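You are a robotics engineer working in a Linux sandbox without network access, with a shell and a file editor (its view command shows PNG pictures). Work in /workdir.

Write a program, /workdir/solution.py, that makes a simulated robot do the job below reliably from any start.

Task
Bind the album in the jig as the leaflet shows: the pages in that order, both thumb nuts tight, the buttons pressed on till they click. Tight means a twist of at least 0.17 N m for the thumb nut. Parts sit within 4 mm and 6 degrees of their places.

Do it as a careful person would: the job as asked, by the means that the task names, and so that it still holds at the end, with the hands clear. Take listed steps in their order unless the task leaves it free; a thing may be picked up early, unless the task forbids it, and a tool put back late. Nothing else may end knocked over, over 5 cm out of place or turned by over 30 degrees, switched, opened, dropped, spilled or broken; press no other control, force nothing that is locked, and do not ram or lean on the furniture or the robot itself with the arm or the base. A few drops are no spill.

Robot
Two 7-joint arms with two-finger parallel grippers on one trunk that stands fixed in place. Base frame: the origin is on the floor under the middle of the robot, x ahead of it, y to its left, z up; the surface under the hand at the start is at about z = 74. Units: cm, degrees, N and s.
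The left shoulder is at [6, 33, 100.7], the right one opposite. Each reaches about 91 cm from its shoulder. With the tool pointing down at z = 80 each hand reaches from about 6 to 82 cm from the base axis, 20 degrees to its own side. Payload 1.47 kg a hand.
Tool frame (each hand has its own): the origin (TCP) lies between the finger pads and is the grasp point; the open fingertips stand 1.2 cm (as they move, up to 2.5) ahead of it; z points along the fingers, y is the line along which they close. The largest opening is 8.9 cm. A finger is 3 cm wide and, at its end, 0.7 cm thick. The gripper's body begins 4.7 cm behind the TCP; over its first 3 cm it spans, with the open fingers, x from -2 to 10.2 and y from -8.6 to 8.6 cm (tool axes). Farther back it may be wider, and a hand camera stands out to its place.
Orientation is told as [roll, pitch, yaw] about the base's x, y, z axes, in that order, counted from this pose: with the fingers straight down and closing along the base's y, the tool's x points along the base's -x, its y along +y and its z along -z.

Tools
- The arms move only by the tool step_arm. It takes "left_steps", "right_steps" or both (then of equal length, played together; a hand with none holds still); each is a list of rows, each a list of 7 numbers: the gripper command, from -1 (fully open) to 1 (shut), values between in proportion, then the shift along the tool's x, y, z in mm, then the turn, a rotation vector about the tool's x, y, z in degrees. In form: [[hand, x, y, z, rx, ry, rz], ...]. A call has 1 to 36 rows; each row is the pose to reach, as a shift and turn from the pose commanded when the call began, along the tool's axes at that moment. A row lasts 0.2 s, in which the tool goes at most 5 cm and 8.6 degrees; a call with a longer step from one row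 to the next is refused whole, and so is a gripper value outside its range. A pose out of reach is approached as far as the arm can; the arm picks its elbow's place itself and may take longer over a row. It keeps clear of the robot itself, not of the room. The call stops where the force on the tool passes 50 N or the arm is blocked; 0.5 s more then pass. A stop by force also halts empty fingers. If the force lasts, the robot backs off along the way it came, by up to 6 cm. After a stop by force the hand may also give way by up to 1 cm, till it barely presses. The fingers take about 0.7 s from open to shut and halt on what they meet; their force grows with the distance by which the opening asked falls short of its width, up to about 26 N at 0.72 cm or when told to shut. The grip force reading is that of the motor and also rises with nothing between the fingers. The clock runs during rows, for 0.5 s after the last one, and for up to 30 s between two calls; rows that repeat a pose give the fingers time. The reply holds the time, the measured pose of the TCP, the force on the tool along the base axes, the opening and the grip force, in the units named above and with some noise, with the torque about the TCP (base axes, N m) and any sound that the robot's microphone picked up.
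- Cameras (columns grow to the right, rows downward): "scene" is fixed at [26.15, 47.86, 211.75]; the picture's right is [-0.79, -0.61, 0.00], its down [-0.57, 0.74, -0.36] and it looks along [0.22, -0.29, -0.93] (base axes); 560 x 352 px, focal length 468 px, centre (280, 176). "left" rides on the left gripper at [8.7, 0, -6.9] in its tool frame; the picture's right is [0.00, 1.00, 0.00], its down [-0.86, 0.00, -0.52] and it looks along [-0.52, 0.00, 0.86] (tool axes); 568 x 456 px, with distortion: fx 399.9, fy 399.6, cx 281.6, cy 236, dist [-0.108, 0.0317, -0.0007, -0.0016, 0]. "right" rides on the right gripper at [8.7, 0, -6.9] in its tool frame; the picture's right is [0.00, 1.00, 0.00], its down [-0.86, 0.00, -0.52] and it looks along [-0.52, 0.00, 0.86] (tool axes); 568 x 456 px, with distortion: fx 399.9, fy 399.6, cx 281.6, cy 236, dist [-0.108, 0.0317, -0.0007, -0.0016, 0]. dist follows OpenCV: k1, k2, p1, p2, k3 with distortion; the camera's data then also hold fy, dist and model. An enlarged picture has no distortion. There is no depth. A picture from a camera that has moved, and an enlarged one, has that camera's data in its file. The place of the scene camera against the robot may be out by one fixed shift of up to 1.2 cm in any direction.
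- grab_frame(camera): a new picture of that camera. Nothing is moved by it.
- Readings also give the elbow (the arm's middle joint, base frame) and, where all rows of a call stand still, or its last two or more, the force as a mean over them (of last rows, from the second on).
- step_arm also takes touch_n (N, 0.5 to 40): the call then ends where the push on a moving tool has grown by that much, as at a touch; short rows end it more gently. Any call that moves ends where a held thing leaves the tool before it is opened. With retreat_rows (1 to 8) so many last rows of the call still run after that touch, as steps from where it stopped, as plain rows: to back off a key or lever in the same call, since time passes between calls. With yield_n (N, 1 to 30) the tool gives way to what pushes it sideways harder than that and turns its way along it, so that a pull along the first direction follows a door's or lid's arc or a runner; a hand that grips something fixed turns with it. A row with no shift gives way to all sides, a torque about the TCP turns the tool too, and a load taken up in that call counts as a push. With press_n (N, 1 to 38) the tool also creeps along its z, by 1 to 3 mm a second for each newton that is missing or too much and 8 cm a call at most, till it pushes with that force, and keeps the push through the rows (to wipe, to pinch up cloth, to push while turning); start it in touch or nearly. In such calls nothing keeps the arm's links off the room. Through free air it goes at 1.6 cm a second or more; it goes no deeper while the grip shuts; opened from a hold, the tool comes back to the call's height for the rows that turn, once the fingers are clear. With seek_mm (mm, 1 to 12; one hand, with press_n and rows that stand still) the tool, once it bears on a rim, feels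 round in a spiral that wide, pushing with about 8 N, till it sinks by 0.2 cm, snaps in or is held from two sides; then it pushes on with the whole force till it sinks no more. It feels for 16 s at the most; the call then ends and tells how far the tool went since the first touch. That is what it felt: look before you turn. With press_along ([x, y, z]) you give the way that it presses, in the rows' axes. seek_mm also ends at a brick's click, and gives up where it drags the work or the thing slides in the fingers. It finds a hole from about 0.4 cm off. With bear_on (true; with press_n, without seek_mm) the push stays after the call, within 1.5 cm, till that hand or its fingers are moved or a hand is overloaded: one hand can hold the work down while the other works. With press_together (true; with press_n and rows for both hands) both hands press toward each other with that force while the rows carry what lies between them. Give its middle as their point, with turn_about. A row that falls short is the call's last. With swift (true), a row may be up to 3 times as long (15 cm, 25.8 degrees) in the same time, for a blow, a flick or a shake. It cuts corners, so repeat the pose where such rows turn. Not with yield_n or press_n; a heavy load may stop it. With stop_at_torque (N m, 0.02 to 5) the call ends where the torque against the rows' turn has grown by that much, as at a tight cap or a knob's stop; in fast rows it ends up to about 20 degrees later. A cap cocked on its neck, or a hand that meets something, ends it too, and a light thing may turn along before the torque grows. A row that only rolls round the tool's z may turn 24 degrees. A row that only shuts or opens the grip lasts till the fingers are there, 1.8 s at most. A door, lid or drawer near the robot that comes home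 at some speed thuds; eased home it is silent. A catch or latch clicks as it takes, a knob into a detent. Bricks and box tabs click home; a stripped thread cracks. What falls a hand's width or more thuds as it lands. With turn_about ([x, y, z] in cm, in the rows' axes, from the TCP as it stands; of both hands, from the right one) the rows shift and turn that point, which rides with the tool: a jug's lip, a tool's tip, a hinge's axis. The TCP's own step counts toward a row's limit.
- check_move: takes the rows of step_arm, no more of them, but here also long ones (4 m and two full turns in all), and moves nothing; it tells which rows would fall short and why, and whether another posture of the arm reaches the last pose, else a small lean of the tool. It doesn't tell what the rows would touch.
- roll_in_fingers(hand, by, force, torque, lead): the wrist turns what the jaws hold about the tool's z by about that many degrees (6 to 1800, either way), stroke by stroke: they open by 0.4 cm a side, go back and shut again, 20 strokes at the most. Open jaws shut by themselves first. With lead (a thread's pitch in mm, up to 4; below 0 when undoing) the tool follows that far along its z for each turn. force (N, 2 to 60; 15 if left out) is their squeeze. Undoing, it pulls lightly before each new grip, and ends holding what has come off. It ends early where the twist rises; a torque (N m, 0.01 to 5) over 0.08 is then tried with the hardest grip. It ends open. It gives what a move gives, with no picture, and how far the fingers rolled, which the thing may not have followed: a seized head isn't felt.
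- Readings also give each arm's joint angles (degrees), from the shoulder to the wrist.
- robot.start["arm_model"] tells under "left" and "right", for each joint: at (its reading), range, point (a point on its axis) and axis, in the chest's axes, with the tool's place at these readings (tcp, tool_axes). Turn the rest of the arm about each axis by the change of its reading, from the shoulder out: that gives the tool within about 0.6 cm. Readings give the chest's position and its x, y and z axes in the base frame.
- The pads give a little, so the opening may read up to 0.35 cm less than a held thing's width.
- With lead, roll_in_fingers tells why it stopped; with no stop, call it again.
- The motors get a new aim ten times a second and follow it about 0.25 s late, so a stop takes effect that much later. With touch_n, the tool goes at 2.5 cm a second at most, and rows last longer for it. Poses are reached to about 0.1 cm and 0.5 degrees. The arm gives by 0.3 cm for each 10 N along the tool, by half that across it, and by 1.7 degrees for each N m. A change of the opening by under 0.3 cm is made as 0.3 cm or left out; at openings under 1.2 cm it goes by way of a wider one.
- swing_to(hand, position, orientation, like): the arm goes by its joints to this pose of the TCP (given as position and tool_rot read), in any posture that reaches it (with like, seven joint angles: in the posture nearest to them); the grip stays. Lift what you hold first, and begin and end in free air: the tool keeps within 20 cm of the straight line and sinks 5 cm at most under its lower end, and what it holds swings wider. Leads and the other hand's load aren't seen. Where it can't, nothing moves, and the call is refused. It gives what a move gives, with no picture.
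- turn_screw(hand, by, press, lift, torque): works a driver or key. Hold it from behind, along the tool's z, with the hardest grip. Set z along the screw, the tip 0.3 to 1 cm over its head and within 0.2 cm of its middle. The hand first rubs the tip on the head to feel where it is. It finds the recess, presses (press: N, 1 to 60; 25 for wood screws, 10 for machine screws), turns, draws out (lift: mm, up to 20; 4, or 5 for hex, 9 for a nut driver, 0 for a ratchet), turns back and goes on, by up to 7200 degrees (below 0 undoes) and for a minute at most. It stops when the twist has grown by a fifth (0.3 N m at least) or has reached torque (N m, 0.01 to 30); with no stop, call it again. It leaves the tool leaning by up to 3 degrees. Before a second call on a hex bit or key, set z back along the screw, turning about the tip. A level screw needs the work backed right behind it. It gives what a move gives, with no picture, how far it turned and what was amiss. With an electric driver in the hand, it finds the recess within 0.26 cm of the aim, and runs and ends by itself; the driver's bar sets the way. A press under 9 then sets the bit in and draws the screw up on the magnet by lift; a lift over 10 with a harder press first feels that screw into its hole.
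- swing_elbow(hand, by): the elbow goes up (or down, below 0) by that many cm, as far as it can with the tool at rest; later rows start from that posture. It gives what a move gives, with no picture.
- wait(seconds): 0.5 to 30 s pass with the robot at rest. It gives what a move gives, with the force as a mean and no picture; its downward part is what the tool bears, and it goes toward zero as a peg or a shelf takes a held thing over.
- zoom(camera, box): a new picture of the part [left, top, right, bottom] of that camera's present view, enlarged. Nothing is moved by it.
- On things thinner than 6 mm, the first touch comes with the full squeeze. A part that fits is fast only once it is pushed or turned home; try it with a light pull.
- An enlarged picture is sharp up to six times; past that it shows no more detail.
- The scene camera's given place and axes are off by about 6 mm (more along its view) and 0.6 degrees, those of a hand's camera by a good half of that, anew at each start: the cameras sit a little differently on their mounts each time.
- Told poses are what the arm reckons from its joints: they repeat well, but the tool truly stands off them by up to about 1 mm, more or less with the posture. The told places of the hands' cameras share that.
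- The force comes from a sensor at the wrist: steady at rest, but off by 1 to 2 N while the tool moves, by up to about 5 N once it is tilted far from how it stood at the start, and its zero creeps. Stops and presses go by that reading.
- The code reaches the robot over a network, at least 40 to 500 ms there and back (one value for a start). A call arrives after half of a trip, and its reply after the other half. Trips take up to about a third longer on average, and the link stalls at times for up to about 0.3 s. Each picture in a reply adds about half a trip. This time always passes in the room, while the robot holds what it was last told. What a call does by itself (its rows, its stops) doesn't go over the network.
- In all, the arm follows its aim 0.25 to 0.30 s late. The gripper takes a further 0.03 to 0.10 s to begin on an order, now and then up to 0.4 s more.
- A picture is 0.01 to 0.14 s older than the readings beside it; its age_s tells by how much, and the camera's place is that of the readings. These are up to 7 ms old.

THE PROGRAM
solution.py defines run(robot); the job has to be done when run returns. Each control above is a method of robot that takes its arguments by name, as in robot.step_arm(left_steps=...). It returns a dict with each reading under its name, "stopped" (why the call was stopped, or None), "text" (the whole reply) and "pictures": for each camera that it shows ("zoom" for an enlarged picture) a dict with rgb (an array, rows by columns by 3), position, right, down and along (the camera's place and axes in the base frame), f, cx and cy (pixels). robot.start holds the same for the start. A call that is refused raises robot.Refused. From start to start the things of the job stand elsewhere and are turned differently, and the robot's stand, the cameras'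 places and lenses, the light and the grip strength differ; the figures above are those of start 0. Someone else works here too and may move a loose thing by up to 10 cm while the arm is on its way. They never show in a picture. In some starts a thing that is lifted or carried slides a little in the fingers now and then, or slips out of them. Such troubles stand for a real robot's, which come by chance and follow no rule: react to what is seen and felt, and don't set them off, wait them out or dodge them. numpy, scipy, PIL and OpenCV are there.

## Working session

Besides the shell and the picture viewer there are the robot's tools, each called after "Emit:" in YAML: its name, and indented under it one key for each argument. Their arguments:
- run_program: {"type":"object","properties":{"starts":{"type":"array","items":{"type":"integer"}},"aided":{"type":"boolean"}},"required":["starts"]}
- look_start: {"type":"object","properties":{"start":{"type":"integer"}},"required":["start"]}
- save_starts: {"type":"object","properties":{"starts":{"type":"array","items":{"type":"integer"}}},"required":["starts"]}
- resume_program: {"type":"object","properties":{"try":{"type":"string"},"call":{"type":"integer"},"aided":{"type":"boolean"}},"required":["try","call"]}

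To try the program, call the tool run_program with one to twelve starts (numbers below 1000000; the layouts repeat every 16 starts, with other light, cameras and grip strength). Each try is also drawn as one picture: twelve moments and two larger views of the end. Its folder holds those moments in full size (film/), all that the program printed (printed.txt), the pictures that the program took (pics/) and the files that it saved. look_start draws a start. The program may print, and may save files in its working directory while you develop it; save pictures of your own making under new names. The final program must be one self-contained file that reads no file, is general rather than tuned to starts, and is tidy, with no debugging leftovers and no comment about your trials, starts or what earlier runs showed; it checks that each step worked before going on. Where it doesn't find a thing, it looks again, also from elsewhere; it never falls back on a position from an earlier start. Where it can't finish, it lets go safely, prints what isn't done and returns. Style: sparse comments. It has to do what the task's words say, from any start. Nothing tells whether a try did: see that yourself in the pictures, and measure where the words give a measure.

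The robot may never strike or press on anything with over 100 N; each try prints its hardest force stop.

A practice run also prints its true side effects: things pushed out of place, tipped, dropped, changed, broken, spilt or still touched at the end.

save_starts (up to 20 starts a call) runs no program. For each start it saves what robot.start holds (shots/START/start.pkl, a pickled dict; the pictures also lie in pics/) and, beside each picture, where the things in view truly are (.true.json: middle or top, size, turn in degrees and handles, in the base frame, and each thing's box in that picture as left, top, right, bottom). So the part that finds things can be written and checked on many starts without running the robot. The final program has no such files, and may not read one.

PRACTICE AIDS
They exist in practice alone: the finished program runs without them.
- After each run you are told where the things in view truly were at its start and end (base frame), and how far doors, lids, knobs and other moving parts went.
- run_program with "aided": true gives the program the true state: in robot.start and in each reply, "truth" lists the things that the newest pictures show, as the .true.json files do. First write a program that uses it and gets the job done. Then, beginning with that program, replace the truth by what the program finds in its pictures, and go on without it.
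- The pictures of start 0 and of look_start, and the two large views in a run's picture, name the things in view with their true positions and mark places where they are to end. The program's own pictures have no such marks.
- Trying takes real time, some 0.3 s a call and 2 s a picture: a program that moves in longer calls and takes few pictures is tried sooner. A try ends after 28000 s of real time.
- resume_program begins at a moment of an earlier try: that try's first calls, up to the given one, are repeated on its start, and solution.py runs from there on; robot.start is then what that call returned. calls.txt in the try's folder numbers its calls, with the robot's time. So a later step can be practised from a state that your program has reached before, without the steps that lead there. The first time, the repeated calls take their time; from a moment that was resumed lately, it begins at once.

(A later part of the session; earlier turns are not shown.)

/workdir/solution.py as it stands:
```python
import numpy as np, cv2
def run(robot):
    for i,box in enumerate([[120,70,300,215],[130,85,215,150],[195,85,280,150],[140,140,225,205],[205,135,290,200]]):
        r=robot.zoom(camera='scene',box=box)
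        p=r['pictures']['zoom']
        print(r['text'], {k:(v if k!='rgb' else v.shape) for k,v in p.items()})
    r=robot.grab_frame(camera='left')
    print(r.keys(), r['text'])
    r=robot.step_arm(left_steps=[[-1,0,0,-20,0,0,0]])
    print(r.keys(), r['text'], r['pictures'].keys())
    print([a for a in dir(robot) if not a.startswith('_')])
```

View /workdir/tmp/a.png

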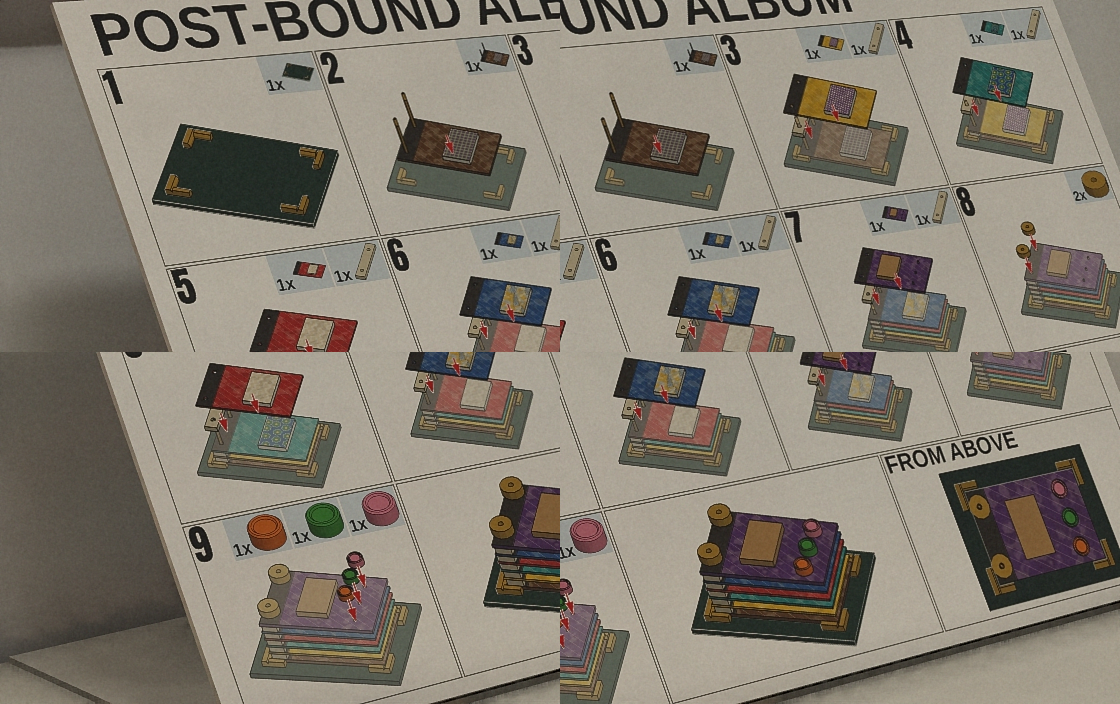

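View /workdir/runs/003_start2/film.png

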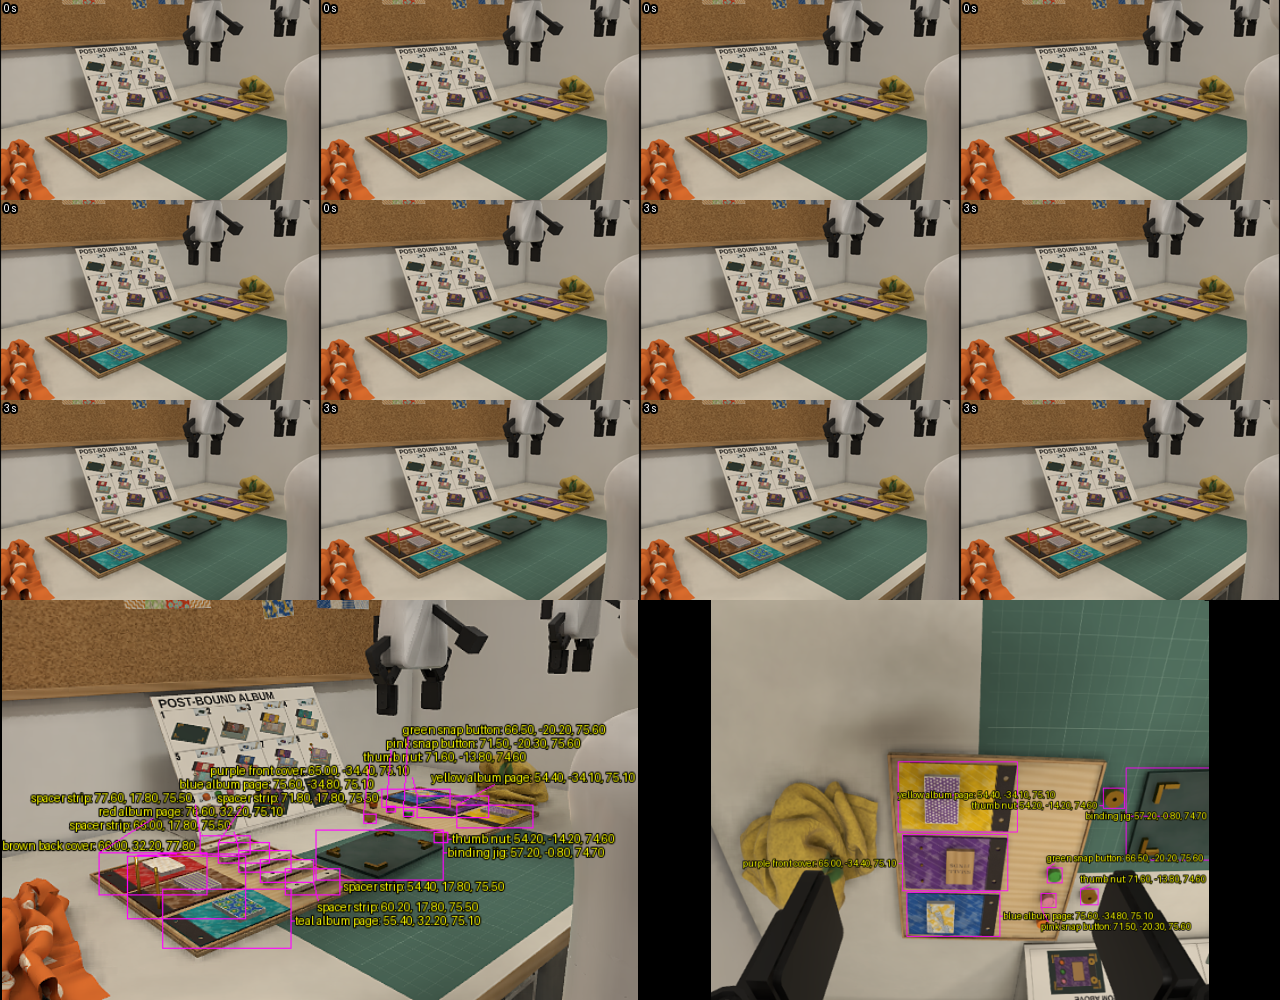

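```bash
cd /workdir; cat > base.py <<'E'
import numpy as np, cv2, pickle
from scipy.spatial.transform import Rotation as Rot
R0 = np.diag([-1.0, 1.0, -1.0])
def rot_of(rpy): return Rot.from_euler('xyz', rpy, degrees=True).as_matrix() @ R0
def rpy_of(R): return Rot.from_matrix(R @ R0).as_euler('xyz', degrees=True)
class Rig:
    def __init__(s, robot):
        s.r = robot; s.last = dict(robot.start); s.grip = {'left': -1, 'right': -1}; s.log = []
    def upd(s, r):
        s.last.update(r); return r
    def pose(s, h): return np.array(s.last[h + '_position']), rot_of(s.last[h + '_tool_rot'])
    def rows(s, h, p, R, grip, step=4.0, turn=8.0):
        p0, Ra = s.pose(h)
        d = Ra.T @ (np.array(p, float) - p0); rv = np.degrees(Rot.from_matrix(Ra.T @ R).as_rotvec())
        n = int(max(1, np.ceil(np.linalg.norm(d) / step), np.ceil(np.linalg.norm(rv) / turn)))
        return [[grip, *(d * 10 * k / n), *(rv * k / n)] for k in range(1, n + 1)]
    def move(s, h, p, rpy, grip=None, step=4.0, **kw):
        if grip is not None: s.grip[h] = grip
        rows = s.rows(h, p, rot_of(rpy), s.grip[h], step)
        return s.upd(s.r.step_arm(**{h + '_steps': [[float(x) for x in r] for r in rows]}, **kw))
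    def swing(s, h, p, rpy, **kw):
        return s.upd(s.r.swing_to(hand=h, position=[float(x) for x in p], orientation=[float(x) for x in rpy], **kw))
    def show(s, h, tag=''):
        l = s.last
        print(tag, 't', l['time_s'], l[h+'_position'], l[h+'_tool_rot'], 'F', l[h+'_ft_force'], 'T', l[h+'_torque'], 'w', l[h+'_width'], l[h+'_finger_force'], 'q', l[h+'_joint angles'], l['stopped'])
    def snap(s, h, box=None):
        r = s.r.zoom(camera=h, box=box) if box else s.r.grab_frame(camera=h)
        p = r['pictures']['zoom' if box else h]
        return p
E
cat > exp.py <<'E'
def run(robot):
    g = Rig(robot)
    def look(h, tgt, dist, yaw, pitch=0):
        R = rot_of([0, 0, yaw]) @ Rot.from_euler('y', pitch, degrees=True).as_matrix()
        cam = np.array(tgt) - dist * (R @ np.array([-0.517, 0, 0.856]))
        p = cam - R @ np.array([8.7, 0, -6.9])
        try:
            g.swing(h, p, rpy_of(R))
        except robot.Refused as e:
            print('refused', e); return
        g.show(h, 'target %s %s' % (np.round(p, 2), np.round(rpy_of(R),1)))
        g.snap(h)
    look('left', [59, 8.5, 75], 24, 0)
    look('left', [59, 8.5, 75], 24, 0, -35)
    look('left', [61, 27.8, 75], 20, 0)
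    look('left', [61, 27.8, 75], 20, -90, -35)
    look('left', [61, 44, 77], 24, 0, -25)
    look('left', [61, 44, 77], 24, -90)
    look('right', [64, -8.5, 75], 20, 0, -35)
    g.snap('right', [150, 130, 420, 330])
    look('right', [52.5, -8.5, 75], 20, 0, -35)
    g.snap('right', [190, 130, 390, 330])
    look('right', [61, -22.8, 75], 21, -90)
    look('right', [61, -22.8, 75], 21, 0, -35)
E
cat base.py exp.py > solution.py
```

```text
(no output)
```

Emit:
run_program:
  starts: [7]
  aided: true

```text
start 7: the program ran to its end; ended at 24 s after 22 calls; force stops 0; side effects: none; picture: runs/004_start7/film.png
truly, at the start (base frame, cm): binding jig middle [59.0, 8.5, 74.7], turned -90.0 degrees; brown back cover middle [60.6, 42.1, 77.8], turned -90.0 degrees; spacer strip middle [49.1, 27.6, 75.5], turned 0.0 degrees; yellow album page middle [50.4, -22.8, 75.1], turned -90.0 degrees; spacer strip middle [54.9, 27.7, 75.5], turned 0.0 degrees; teal album page middle [50.0, 42.0, 75.1], turned -90.0 degrees; spacer strip middle [60.7, 27.7, 75.5], turned 0.0 degrees; red album page middle [71.2, 42.2, 75.1], turned -90.0 degrees; spacer strip middle [66.5, 27.7, 75.5], turned 0.0 degrees; blue album page middle [71.6, -22.8, 75.1], turned -90.0 degrees; spacer strip middle [72.3, 27.8, 75.5], turned 0.0 degrees; purple front cover middle [61.0, -22.8, 75.1], turned -90.0 degrees; thumb nut middle [49.5, -8.5, 75.2], turned 90.0 degrees; thumb nut middle [55.5, -8.5, 75.2], turned 90.0 degrees; pink snap button middle [67.0, -8.5, 75.6], turned 90.0 degrees; green snap button middle [62.0, -8.5, 75.6], turned 90.0 degrees
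truly, at the end (base frame, cm): binding jig middle [59.0, 8.5, 74.7], turned -90.0 degrees; brown back cover middle [60.1, 42.6, 77.8], turned -94.0 degrees; spacer strip middle [49.1, 27.7, 75.5], turned 0.0 degrees; yellow album page middle [50.4, -22.8, 75.1], turned -90.0 degrees; spacer strip middle [54.9, 27.8, 75.5], turned 0.0 degrees; teal album page middle [50.0, 42.1, 75.1], turned -90.0 degrees; spacer strip middle [60.7, 27.8, 75.5], turned 0.0 degrees; red album page middle [71.2, 42.3, 75.1], turned -90.0 degrees; spacer strip middle [66.5, 27.9, 75.5], turned 0.0 degrees; blue album page middle [71.6, -22.8, 75.1], turned -90.0 degrees; spacer strip middle [72.3, 27.9, 75.5], turned 0.0 degrees; purple front cover middle [61.0, -22.8, 75.1], turned -90.0 degrees; thumb nut middle [49.5, -8.5, 75.2], turned 90.0 degrees; thumb nut middle [55.5, -8.5, 75.2], turned 90.0 degrees; pink snap button middle [67.0, -8.5, 75.6], turned 90.0 degrees; green snap button middle [62.0, -8.5, 75.6], turned 90.0 degrees
target [55.29  8.5  88.64] [0. 0. 0.] t 1.5 [55.37, 8.53, 88.6] [0.1, 0.1, -0.2] F [-0.2, 0.1, -0.5] T [-0.01, -0.03, 0.0] w 8.87 0.1 q [8.1, 21.3, 20.6, 104.5, -8.9, 56.0, -147.8] None
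target [48.14  8.5  84.05] [  0. -35.   0.] t 3.8 [48.1, 8.47, 84.04] [0.2, -34.9, -0.2] F [-0.2, -0.2, -0.3] T [0.01, -0.04, 0.02] w 8.87 0.1 q [23.7, 6.3, 6.6, 139.3, -79.7, 17.7, -75.8] None
target [59.36 27.8  85.22] [0. 0. 0.] t 6.1 [59.37, 27.8, 85.26] [-0.2, -0.2, -0.2] F [-0.1, 0.2, -0.4] T [-0.03, -0.01, 0.0] w 8.87 0.0 q [-46.3, 35.2, 59.8, 108.9, -36.2, 57.1, -150.5] None
target [61.   35.01 82.43] [  0. -35. -90.] t 10.9 [60.99, 35.0, 82.42] [0.2, -34.8, -90.0] F [0.2, -0.2, -0.2] T [0.0, 0.02, -0.02] w 8.87 0.0 q [-2.1, 32.9, -14.6, 100.0, 45.9, 67.0, 49.0] None
target [51.87 44.   87.8 ] [  0. -25.   0.] t 13.6 [51.86, 43.96, 87.79] [0.1, -25.1, 0.1] F [0.0, 0.0, -0.2] T [0.0, -0.01, 0.0] w 8.87 0.1 q [-59.0, -4.2, 47.2, 145.5, 31.8, 14.6, 139.6] None
target [61.   47.71 90.64] [  0.   0. -90.] t 15.7 [61.04, 47.74, 90.58] [-0.1, 0.0, -90.0] F [-0.2, -0.1, -0.1] T [0.01, -0.03, 0.01] w 8.87 0.2 q [-40.3, 25.0, 30.0, 97.8, -14.0, 61.0, 84.2] None
target [56.79 -8.5  82.43] [  0. -35.   0.] t 17.8 [56.84, -8.48, 82.42] [0.0, -35.3, 0.1] F [-0.9, 0.7, -0.3] T [-0.09, -0.15, -0.05] w 8.87 0.0 q [29.5, 19.9, -5.5, 124.7, -76.7, 12.5, -82.4] None
target [45.29 -8.5  82.43] [  0. -35.   0.] t 19.2 [45.31, -8.49, 82.49] [-0.1, -35.2, 0.3] F [-0.7, 0.7, 0.0] T [-0.11, -0.08, -0.05] w 8.87 0.2 q [35.3, 5.4, -3.0, 142.7, -86.4, 17.6, -66.6] None
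target [ 61.   -20.64  86.08] [  0.   0. -90.] t 21.5 [60.98, -20.61, 86.09] [-0.3, 0.0, -90.2] F [-0.1, 0.4, -0.1] T [-0.06, -0.01, 0.0] w 8.87 0.1 q [-20.9, 30.2, 39.3, 101.9, -22.4, 56.3, -62.4] None
target [ 52.88 -22.8   82.84] [  0. -35.   0.] t 24.1 [52.83, -22.85, 82.81] [0.3, -35.0, -0.2] F [-0.8, 0.5, -0.5] T [-0.08, -0.17, -0.04] w 8.87 0.0 q [-24.6, 10.0, 30.2, 138.3, -106.8, 7.2, -71.5] None
```

```bash
cd /workdir; cat > tmp/m.py <<'E'
import cv2,numpy as np,sys,glob
out=sys.argv[1]; cols=int(sys.argv[2]); sc=float(sys.argv[3]); fs=sys.argv[4:]
ims=[]
for f in fs:
    im=cv2.imread(f)
    im=cv2.resize(im,None,fx=sc,fy=sc,interpolation=cv2.INTER_AREA if sc<1 else cv2.INTER_CUBIC)
    cv2.putText(im,f.split('/')[-1][:-4],(3,14),0,0.5,(0,255,255),1)
    ims.append(im)
H=max(i.shape[0] for i in ims);W=max(i.shape[1] for i in ims)
rows=(len(ims)+cols-1)//cols
M=np.zeros((rows*H,cols*W,3),np.uint8)
for k,i in enumerate(ims): M[k//cols*H:k//cols*H+i.shape[0],k%cols*W:k%cols*W+i.shape[1]]=i
cv2.imwrite(out,M)
E
ls runs/004_start7/pics/*.png; F=($(ls runs/004_start7/pics/*.png | grep -v 000_)); python3 tmp/m.py tmp/a.png 3 1 ${F[@]:0:6};  python3 tmp/m.py tmp/b.png 3 1 ${F[@]:6:6}
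```

```text
runs/004_start7/pics/000_left.png
runs/004_start7/pics/000_right.png
runs/004_start7/pics/000_scene.png
runs/004_start7/pics/002_left.png
runs/004_start7/pics/004_left.png
runs/004_start7/pics/007_left.png
runs/004_start7/pics/009_left.png
runs/004_start7/pics/012_left.png
runs/004_start7/pics/014_left.png
runs/004_start7/pics/016_right.png
runs/004_start7/pics/017_zoom.png
runs/004_start7/pics/020_right.png
runs/004_start7/pics/021_zoom.png
runs/004_start7/pics/023_right.png
runs/004_start7/pics/025_right.png
```

View /workdir/tmp/a.png

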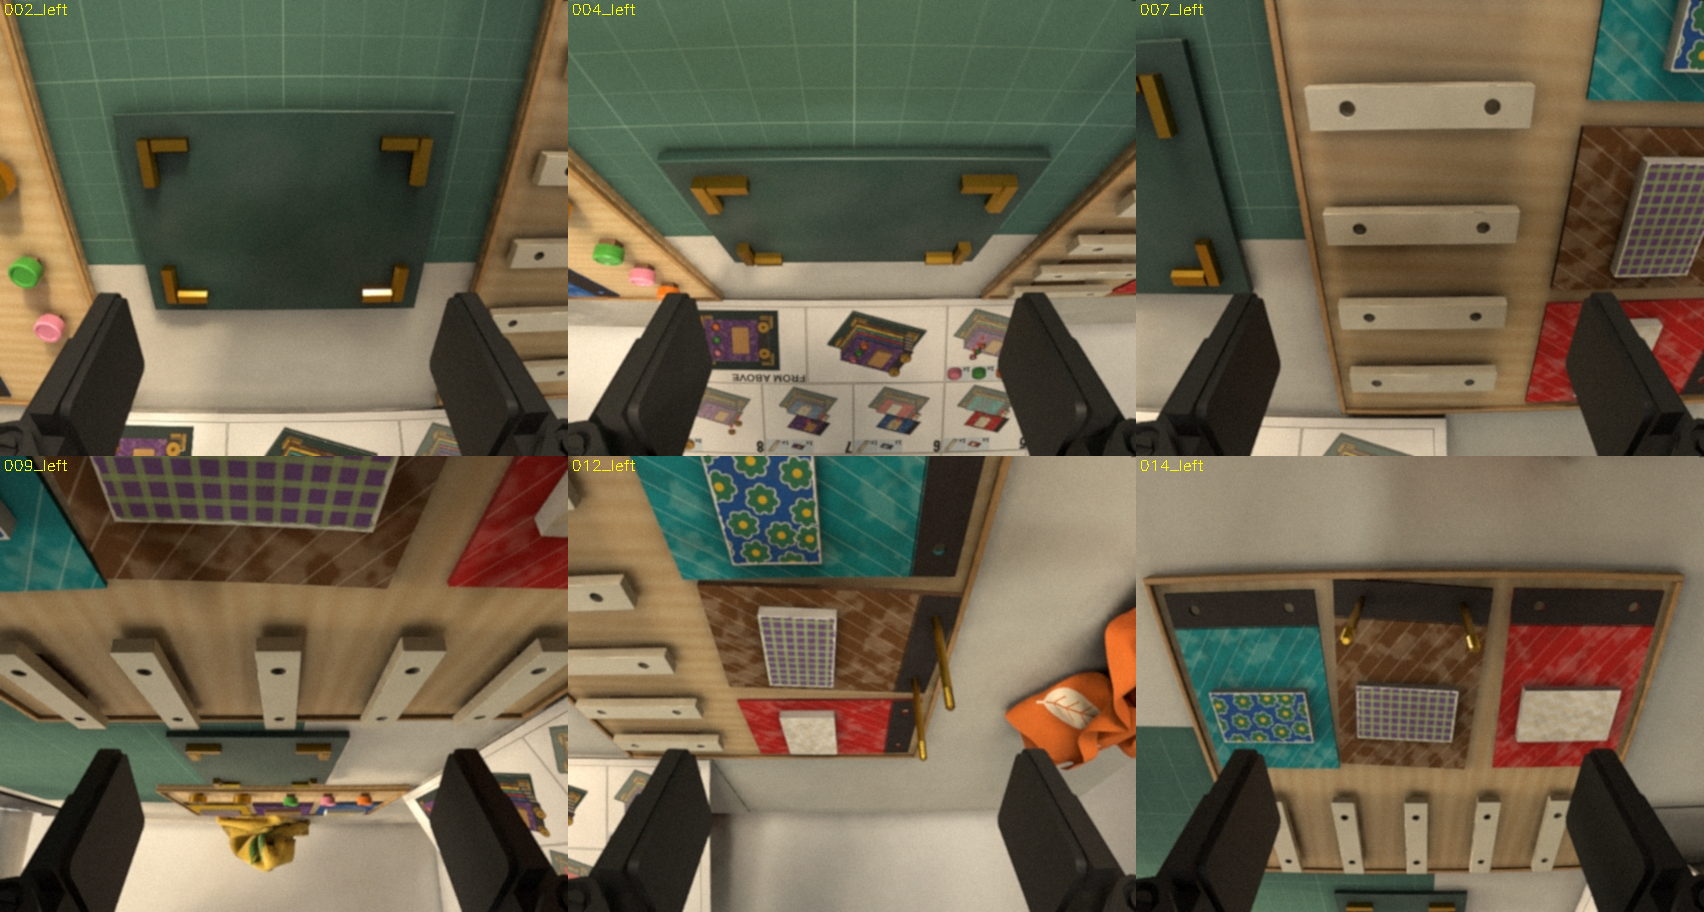

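View /workdir/tmp/b.png

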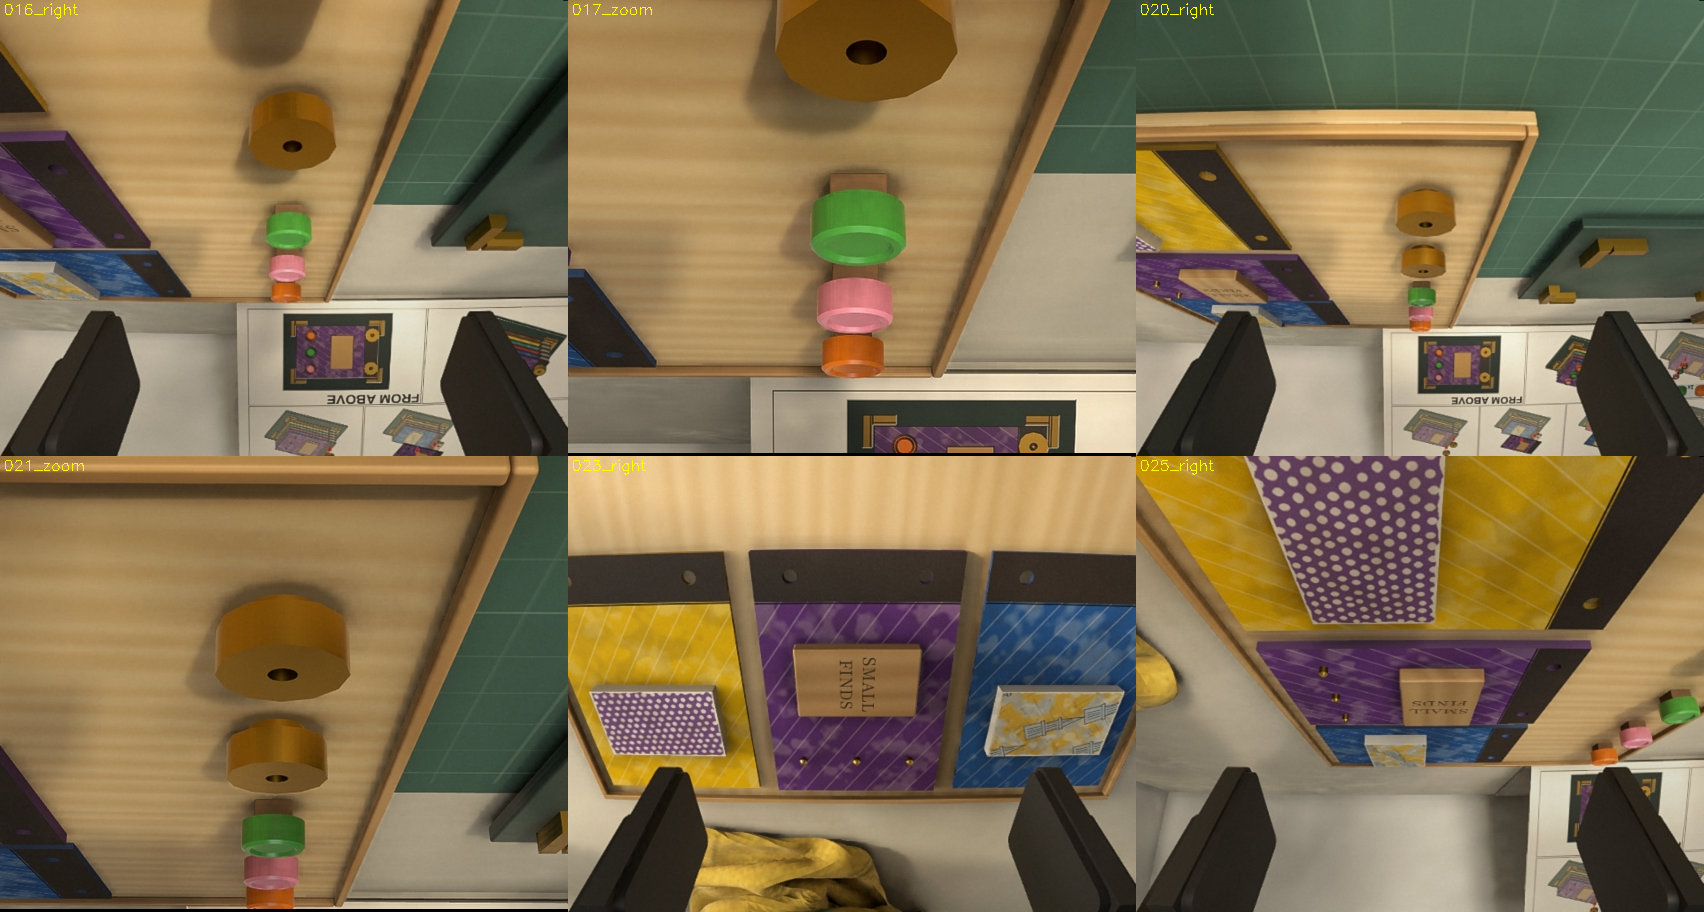

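```bash
cd /workdir; cat > exp.py <<'E'
def run(robot):
    g = Rig(robot)
    pics = []
    def look(h, tgt, dist, yaw, pitch=0, tag='', box=None, swing=True):
        R = rot_of([0, 0, yaw]) @ Rot.from_euler('y', pitch, degrees=True).as_matrix()
        cam = np.array(tgt) - dist * (R @ np.array([-0.517, 0, 0.856]))
        p = cam - R @ np.array([8.7, 0, -6.9])
        try:
            if swing: g.swing(h, p, rpy_of(R))
            else: g.move(h, p, rpy_of(R))
        except robot.Refused as e:
            print('refused', tag, e); return
        pic = g.snap(h, box); pic['tag'] = tag; pic['hand'] = h; pic['tool'] = g.pose(h); pic['q'] = g.last[h+'_joint angles']; pics.append(pic)
    h = 'left'
    # settling
    for tgt in ([40, 12, 90], [38, 15, 85], [38, 15, 80]):
        g.move(h, tgt, [0, 0, 0]); g.show(h, 'first')
        for k in range(3):
            g.move(h, tgt, [0, 0, 0]); g.show(h, '  corr')
        g.upd(robot.wait(seconds=1)); g.show(h, '  wait')
    # fingertip height against opening
    for grip in (-1, -0.8, -0.6, -0.4, -0.2, 0, 0.2, 0.4, 0.6, 0.8, 1):
        g.move(h, [38, 15, 77.5], [0, 0, 0]); g.move(h, [38, 15, 77.5], [0, 0, 0], grip=grip)
        pic = g.snap(h); pic['tag'] = 'grip%.1f' % grip; pic['hand'] = h; pic['tool'] = g.pose(h); pic['w'] = g.last['left_width']; pics.append(pic)
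        g.move(h, [38, 15, 74.5], [0, 0, 0], step=0.1, touch_n=2); g.show(h, 'touch %.1f' % grip)
    print(g.last['text'])
    g.move(h, [38, 15, 95], [0, 0, 0]); g.move(h, [42, 25, 98], [0, 0, 0], grip=-1)
    # reach
    for x in (76, 77, 78, 78.5, 79, 80):
        r = robot.check_move(left_steps=[[float(v) for v in g.rows(h, [x, 33, 78], rot_of([0, 0, 0]), -1)[-1]]])
        print(x, r['text'])
    print(r.keys())
    for yaw, pitch, d in ((0, 15, 30), (90, 15, 30), (180, 15, 30), (270, 15, 30), (270, 0, 30), (180, 31, 30), (0, 31, 30)):
        look('left', [58, 36, 75], d, yaw, pitch, 'calL')
    g.swing('left', [42, 40, 100], [0, 0, 0])
    for yaw, pitch, d in ((0, 15, 30), (90, 15, 30), (180, 15, 30), (270, 15, 30), (270, 0, 30), (180, 31, 30), (0, 31, 30)):
        look('right', [58, -19, 75], d, yaw, pitch, 'calR')
    pickle.dump(pics, open('pics.pkl', 'wb'))
E
cat base.py exp.py > solution.py
```

```text
(no output)
```

Emit:
run_program:
  starts: [7]

```text
start 7: the program ran to its end; ended at 121 s after 95 calls; force stops 0; side effects: none; picture: runs/005_start7/film.png
truly, at the start (base frame, cm): binding jig middle [59.0, 8.5, 74.7], turned -90.0 degrees; brown back cover middle [60.6, 42.1, 77.8], turned -90.0 degrees; spacer strip middle [49.1, 27.6, 75.5], turned 0.0 degrees; yellow album page middle [50.4, -22.8, 75.1], turned -90.0 degrees; spacer strip middle [54.9, 27.7, 75.5], turned 0.0 degrees; teal album page middle [50.0, 42.0, 75.1], turned -90.0 degrees; spacer strip middle [60.7, 27.7, 75.5], turned 0.0 degrees; red album page middle [71.2, 42.2, 75.1], turned -90.0 degrees; spacer strip middle [66.5, 27.7, 75.5], turned 0.0 degrees; blue album page middle [71.6, -22.8, 75.1], turned -90.0 degrees; spacer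 strip middle [72.3, 27.8, 75.5], turned 0.0 degrees; purple front cover middle [61.0, -22.8, 75.1], turned -90.0 degrees; thumb nut middle [49.5, -8.5, 75.2], turned 90.0 degrees; thumb nut middle [55.5, -8.5, 75.2], turned 90.0 degrees; pink snap button middle [67.0, -8.5, 75.6], turned 90.0 degrees; green snap button middle [62.0, -8.5, 75.6], turned 90.0 degrees
truly, at the end (base frame, cm): binding jig middle [59.0, 8.5, 74.7], turned -90.0 degrees; brown back cover middle [60.6, 42.1, 77.8], turned -90.0 degrees; spacer strip middle [49.1, 27.6, 75.5], turned 0.0 degrees; yellow album page middle [50.4, -22.8, 75.1], turned -90.0 degrees; spacer strip middle [54.9, 27.7, 75.5], turned 0.0 degrees; teal album page middle [50.0, 42.0, 75.1], turned -90.0 degrees; spacer strip middle [60.7, 27.7, 75.5], turned 0.0 degrees; red album page middle [71.2, 42.2, 75.1], turned -90.0 degrees; spacer strip middle [66.5, 27.7, 75.5], turned 0.0 degrees; blue album page middle [71.6, -22.8, 75.1], turned -90.0 degrees; spacer strip middle [72.3, 27.8, 75.5], turned 0.0 degrees; purple front cover middle [61.0, -22.8, 75.1], turned -90.0 degrees; thumb nut middle [49.5, -8.5, 75.2], turned 90.0 degrees; thumb nut middle [55.5, -8.5, 75.2], turned 90.0 degrees; pink snap button middle [67.0, -8.5, 75.6], turned 90.0 degrees; green snap button middle [62.0, -8.5, 75.6], turned 90.0 degrees
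, 0.2, 0.3] T [-0.02, 0.0, 0.0] w 1.8 0.0 q [37.3, 5.7, -7.5, 150.3, 1.6, 24.1, -151.9] stopped in row 13 (left hand): the force on the tool changed by as much as was asked; the commanded pose now lies on the row's line, as far along as the tool got
touch 0.8 t 73.8 [38.05, 14.99, 76.52] [0.1, 0.0, -0.3] F [0.0, 0.2, -0.1] T [-0.03, 0.0, 0.0] w 0.82 0.1 q [36.9, 5.8, -7.3, 150.2, 1.5, 24.1, -152.0] stopped in row 13 (left hand): the force on the tool changed by as much as was asked; the commanded pose now lies on the row's line, as far along as the tool got
touch 1.0 t 79.1 [37.97, 14.92, 76.45] [0.2, 0.0, 0.2] F [-0.2, 0.1, -0.1] T [-0.01, -0.02, 0.0] w 0.0 22.6 q [36.8, 5.9, -7.0, 150.2, 1.5, 24.1, -151.3] stopped in row 13 (left hand): the force on the tool changed by as much as was asked; the commanded pose now lies on the row's line, as far along as the tool got
time_s: 79.1
left_position: [37.97, 14.92, 76.45]
left_tool_rot: [0.2, 0.0, 0.2]
left_ft_force: [-0.2, 0.1, -0.1]
left_torque: [-0.01, -0.02, 0.0]
left_width: 0.0
left_finger_force: 22.6
left_joint angles: [36.8, 5.9, -7.0, 150.2, 1.5, 24.1, -151.3]
left_elbow: [12.91, 28.59, 129.31]
right_position: [43.03, -16.87, 101.01]
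right_tool_rot: [0.0, 0.1, 0.0]
right_ft_force: [0.4, 0.0, 0.0]
right_torque: [-0.02, 0.05, 0.0]
right_width: 8.87
right_finger_force: 0.1
right_joint angles: [82.6, -23.9, -51.0, 123.7, -19.1, 72.8, -140.0]
right_elbow: [8.91, -42.29, 128.78]
left joints allow a turn about the tool's z of: [20.0, -360.0]
chest position: [0.02, -0.01, 100.7]
chest axes: [[1.0, 0.0, 0.0], [0.0, 1.0, 0.0], [0.0, 0.0, 1.0]]
stopped in row 13 (left hand): the force on the tool changed by as much as was asked; the commanded pose now lies on the row's line, as far along as the tool got
76 every row is in reach
77 every row is in reach
78 every row is in reach
78.5 every row is in reach
79 left hand would fall short: row 1 (row 1: joint 7 at its end (1 is at the shoulder); short by 0.6 cm and 0.0 degrees; no clear posture reaches the last pose from here; it does with the tool turned by [0.0, -15.0, 0.0] degrees about the base axes)
80 left hand would fall short: row 1 (row 1: joint 7 at its end (1 is at the shoulder); short by 1.8 cm and 0.0 degrees; no clear posture reaches the last pose from here; it does with the tool turned by [0.0, -15.0, 0.0] degrees about the base axes)
dict_keys(['stopped', 'text', 'left hand would fall short', 'pictures'])
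refused calR it found no way there; nothing moved
```

```bash
cd /workdir; head -26 runs/005_start7/printed.txt | cut -c1-150; ls runs/005_start7; python3 - <<'E'
import pickle,cv2,numpy as np
P=pickle.load(open('runs/005_start7/pics.pkl','rb'))
for i,p in enumerate(P):
    print(i,p['tag'],p['tool'][0],p.get('q'))
    cv2.imwrite(f'tmp/p{i:02d}.png',p['rgb'][:,:,::-1])
E
python3 tmp/m.py tmp/a.png 4 0.6 tmp/p00.png tmp/p04.png tmp/p08.png tmp/p1[0-9].png tmp/p2[0-3].png
```

```text
first t 1.2 [40.01, 11.98, 89.95] [0.0, 0.0, 0.1] F [-0.3, 0.1, -0.2] T [-0.01, -0.05, 0.0] w 8.87 0.1 q [41.5, -8.3, -9.6, 137.7, -1.8, 50.6, -146.7]
  corr t 2.0 [40.03, 12.0, 90.0] [-0.1, 0.0, 0.1] F [0.1, 0.0, -0.1] T [0.0, 0.0, 0.0] w 8.87 0.0 q [41.5, -8.4, -9.7, 137.7, -1.7, 50.6, -146.8] None
  corr t 2.8 [40.01, 11.99, 90.02] [-0.1, 0.0, -0.4] F [0.0, -0.1, -0.1] T [0.02, 0.0, 0.0] w 8.87 0.1 q [41.6, -8.4, -9.7, 137.7, -1.8, 50.6, -147.3]
  corr t 3.6 [39.9, 12.08, 90.02] [-0.1, 0.0, 0.1] F [0.0, -0.1, 0.0] T [0.01, 0.0, 0.0] w 8.87 0.0 q [41.5, -8.6, -9.6, 137.9, -1.8, 50.5, -146.8] No
  wait t 5.2 [39.91, 12.07, 90.03] [-0.1, 0.0, 0.1] F [0.0, 0.1, 0.0] T [-0.01, 0.01, 0.0] w 8.87 0.0 q [41.5, -8.6, -9.6, 137.9, -1.8, 50.6, -146.8] 
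first t 6.2 [38.05, 15.01, 85.06] [0.4, -0.1, 0.1] F [-0.4, 0.1, 0.0] T [-0.02, -0.05, 0.0] w 8.87 0.0 q [40.1, -8.7, -10.7, 147.4, -3.1, 41.3, -148.0
  corr t 7.0 [37.98, 14.92, 84.98] [0.1, 0.2, 0.1] F [0.0, 0.1, 0.0] T [-0.02, 0.0, 0.0] w 8.87 0.0 q [40.2, -8.6, -10.8, 147.4, -2.4, 41.2, -148.6] N
  corr t 7.8 [38.03, 15.05, 84.97] [-0.2, -0.2, 0.1] F [-0.2, 0.0, -0.1] T [0.0, -0.03, 0.01] w 8.87 0.1 q [40.1, -8.9, -10.9, 147.9, -2.4, 40.6, -148
  corr t 8.6 [37.98, 14.94, 84.97] [0.1, 0.2, -0.4] F [-0.1, 0.1, 0.0] T [-0.02, -0.02, 0.0] w 8.87 0.1 q [40.2, -8.6, -10.8, 147.5, -2.4, 41.2, -149.
  wait t 10.2 [37.98, 14.95, 84.97] [0.1, 0.2, -0.4] F [-0.1, 0.2, -0.1] T [-0.03, -0.02, 0.0] w 8.87 0.1 q [40.2, -8.6, -10.8, 147.4, -2.4, 41.2, -14
first t 11.1 [38.05, 15.04, 80.09] [0.1, 0.2, 0.2] F [-0.1, 0.0, -0.2] T [-0.01, -0.02, 0.01] w 8.87 0.2 q [40.2, -0.9, -11.0, 149.6, -0.3, 31.4, -150
  corr t 11.9 [37.92, 14.97, 79.98] [-0.3, -0.3, 0.1] F [0.1, 0.0, 0.0] T [0.0, 0.02, 0.0] w 8.87 0.1 q [40.3, -1.0, -10.9, 150.3, -0.2, 30.3, -150.3]
  corr t 12.7 [38.02, 15.05, 80.0] [0.0, 0.1, 0.1] F [-0.2, -0.2, -0.1] T [0.03, -0.03, 0.0] w 8.87 0.1 q [40.2, -0.7, -11.0, 149.8, -0.2, 31.0, -150.
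  corr t 13.5 [38.02, 15.04, 79.99] [0.0, 0.1, -0.4] F [-0.1, -0.1, -0.1] T [0.02, -0.01, 0.0] w 8.87 0.0 q [40.2, -0.7, -10.9, 149.8, -0.2, 31.0, -15
  wait t 15.1 [38.02, 15.04, 80.0] [0.0, 0.1, -0.4] F [-0.1, -0.1, 0.0] T [0.01, -0.02, 0.0] w 8.87 0.1 q [40.2, -0.7, -10.9, 149.8, -0.2, 31.0, -150.
touch -1.0 t 22.4 [38.03, 14.95, 75.24] [0.2, -0.1, -0.1] F [-0.4, 0.1, 0.4] T [-0.04, -0.01, -0.01] w 8.87 0.1 q [39.6, 8.3, -9.6, 150.3, 3.2, 21.5, 
touch -0.8 t 29.5 [38.05, 14.96, 75.61] [-0.1, 0.1, -0.1] F [-0.1, 0.2, 0.7] T [0.02, -0.03, 0.0] w 7.99 0.1 q [39.1, 7.7, -9.2, 150.2, 3.7, 22.3, -15
touch -0.6 t 35.7 [38.0, 14.99, 75.87] [-0.1, 0.2, -0.1] F [0.1, -0.1, 0.6] T [0.0, -0.02, 0.0] w 7.07 0.1 q [38.8, 7.1, -9.0, 150.3, 3.2, 22.9, -153.
touch -0.4 t 41.9 [38.05, 14.93, 76.1] [-0.3, -0.1, -0.1] F [0.1, -0.1, 0.1] T [0.0, 0.0, 0.0] w 6.19 0.1 q [38.6, 6.6, -8.7, 150.4, 3.2, 22.9, -153.1
touch -0.2 t 47.2 [38.02, 14.91, 76.26] [0.1, 0.0, -0.3] F [-0.3, 0.0, 0.6] T [-0.03, 0.0, -0.01] w 5.27 0.1 q [38.4, 6.4, -8.5, 150.2, 2.1, 23.6, -15
touch 0.0 t 52.4 [38.02, 14.95, 76.37] [0.1, 0.0, 0.2] F [-0.2, 0.1, 0.1] T [-0.01, -0.03, 0.0] w 4.39 0.1 q [38.0, 6.1, -8.2, 150.2, 1.9, 23.8, -151.
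touch 0.2 t 57.9 [38.03, 14.99, 76.47] [0.0, -0.2, -0.1] F [-0.3, 0.2, 0.7] T [-0.04, -0.04, 0.0] w 3.6 0.0 q [37.7, 5.8, -8.0, 150.4, 1.8, 23.7, -152
touch 0.4 t 63.2 [37.97, 14.98, 76.52] [0.1, 0.0, 0.2] F [-0.1, 0.1, 0.2] T [-0.02, -0.02, 0.0] w 2.69 0.1 q [37.5, 5.7, -7.8, 150.3, 1.6, 24.0, -151.
touch 0.6 t 68.5 [38.0, 14.97, 76.53] [0.1, 0.0, -0.3] F [0.0, 0.2, 0.3] T [-0.02, 0.0, 0.0] w 1.8 0.0 q [37.3, 5.7, -7.5, 150.3, 1.6, 24.1, -151.9] s
touch 0.8 t 73.8 [38.05, 14.99, 76.52] [0.1, 0.0, -0.3] F [0.0, 0.2, -0.1] T [-0.03, 0.0, 0.0] w 0.82 0.1 q [36.9, 5.8, -7.3, 150.2, 1.5, 24.1, -152.0
touch 1.0 t 79.1 [37.97, 14.92, 76.45] [0.2, 0.0, 0.2] F [-0.2, 0.1, -0.1] T [-0.01, -0.02, 0.0] w 0.0 22.6 q [36.8, 5.9, -7.0, 150.2, 1.5, 24.1, -151
calls.txt
film
film.png
pics
pics.pkl
printed.txt
solution.py
0 grip-1.0 [37.98 14.98 77.48] None
1 grip-0.8 [38.06 14.98 77.51] None
2 grip-0.6 [38.06 14.96 77.5 ] None
3 grip-0.4 [38.02 15.01 77.47] None
4 grip-0.2 [37.96 14.94 77.45] None
5 grip0.0 [38.   14.93 77.47] None
6 grip0.2 [38.03 14.97 77.5 ] None
7 grip0.4 [37.99 14.96 77.58] None
8 grip0.6 [37.99 14.98 77.57] None
9 grip0.8 [38.04 15.05 77.42] None
10 grip1.0 [38.02 15.02 77.48] None
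11 calL [56.28 35.97 94.92] [-46.4, 29.7, 55.3, 91.8, -22.0, 86.5, -167.5]
12 calL [58.   34.36 94.94] [-2.3, 11.8, -5.7, 105.9, 17.8, 65.5, -105.7]
13 calL [59.77 35.98 94.9 ] [7.4, 4.4, -11.0, 119.6, 2.3, 41.2, -4.9]
14 calL [57.98 37.71 94.86] [21.8, 11.6, -22.8, 107.8, -12.0, 61.9, 95.2]
15 calL [58.02 42.77 93.72] [11.0, 13.9, -23.6, 105.9, 6.2, 61.6, 75.0]
16 calL [54.11 36.02 94.63] [50.2, -19.6, -56.8, 144.2, -37.9, 19.0, 23.5]
17 calL [61.79 35.99 94.65] [1.4, 62.4, -17.1, 24.6, 11.7, 124.7, 173.2]
18 calR [ 56.28 -19.05  94.93] [-32.5, 39.3, 64.9, 86.8, -27.4, 89.2, -145.3]
19 calR [ 57.98 -20.76  94.91] [-2.1, 18.3, 24.5, 98.0, -22.6, 72.5, 119.7]
20 calR [ 59.72 -19.    94.94] [1.9, 7.8, 14.5, 115.3, -9.0, 43.1, 21.8]
21 calR [ 57.99 -17.28  94.88] [-31.1, 17.5, 47.1, 106.4, 2.5, 57.7, -76.9]
22 calR [ 58.04 -12.24  93.79] [-13.5, 23.8, 41.7, 97.2, -17.0, 65.6, -56.8]
23 calR [ 54.14 -19.05  94.58] [-54.7, -24.7, 74.4, 139.9, 34.3, 20.2, -5.0]
```

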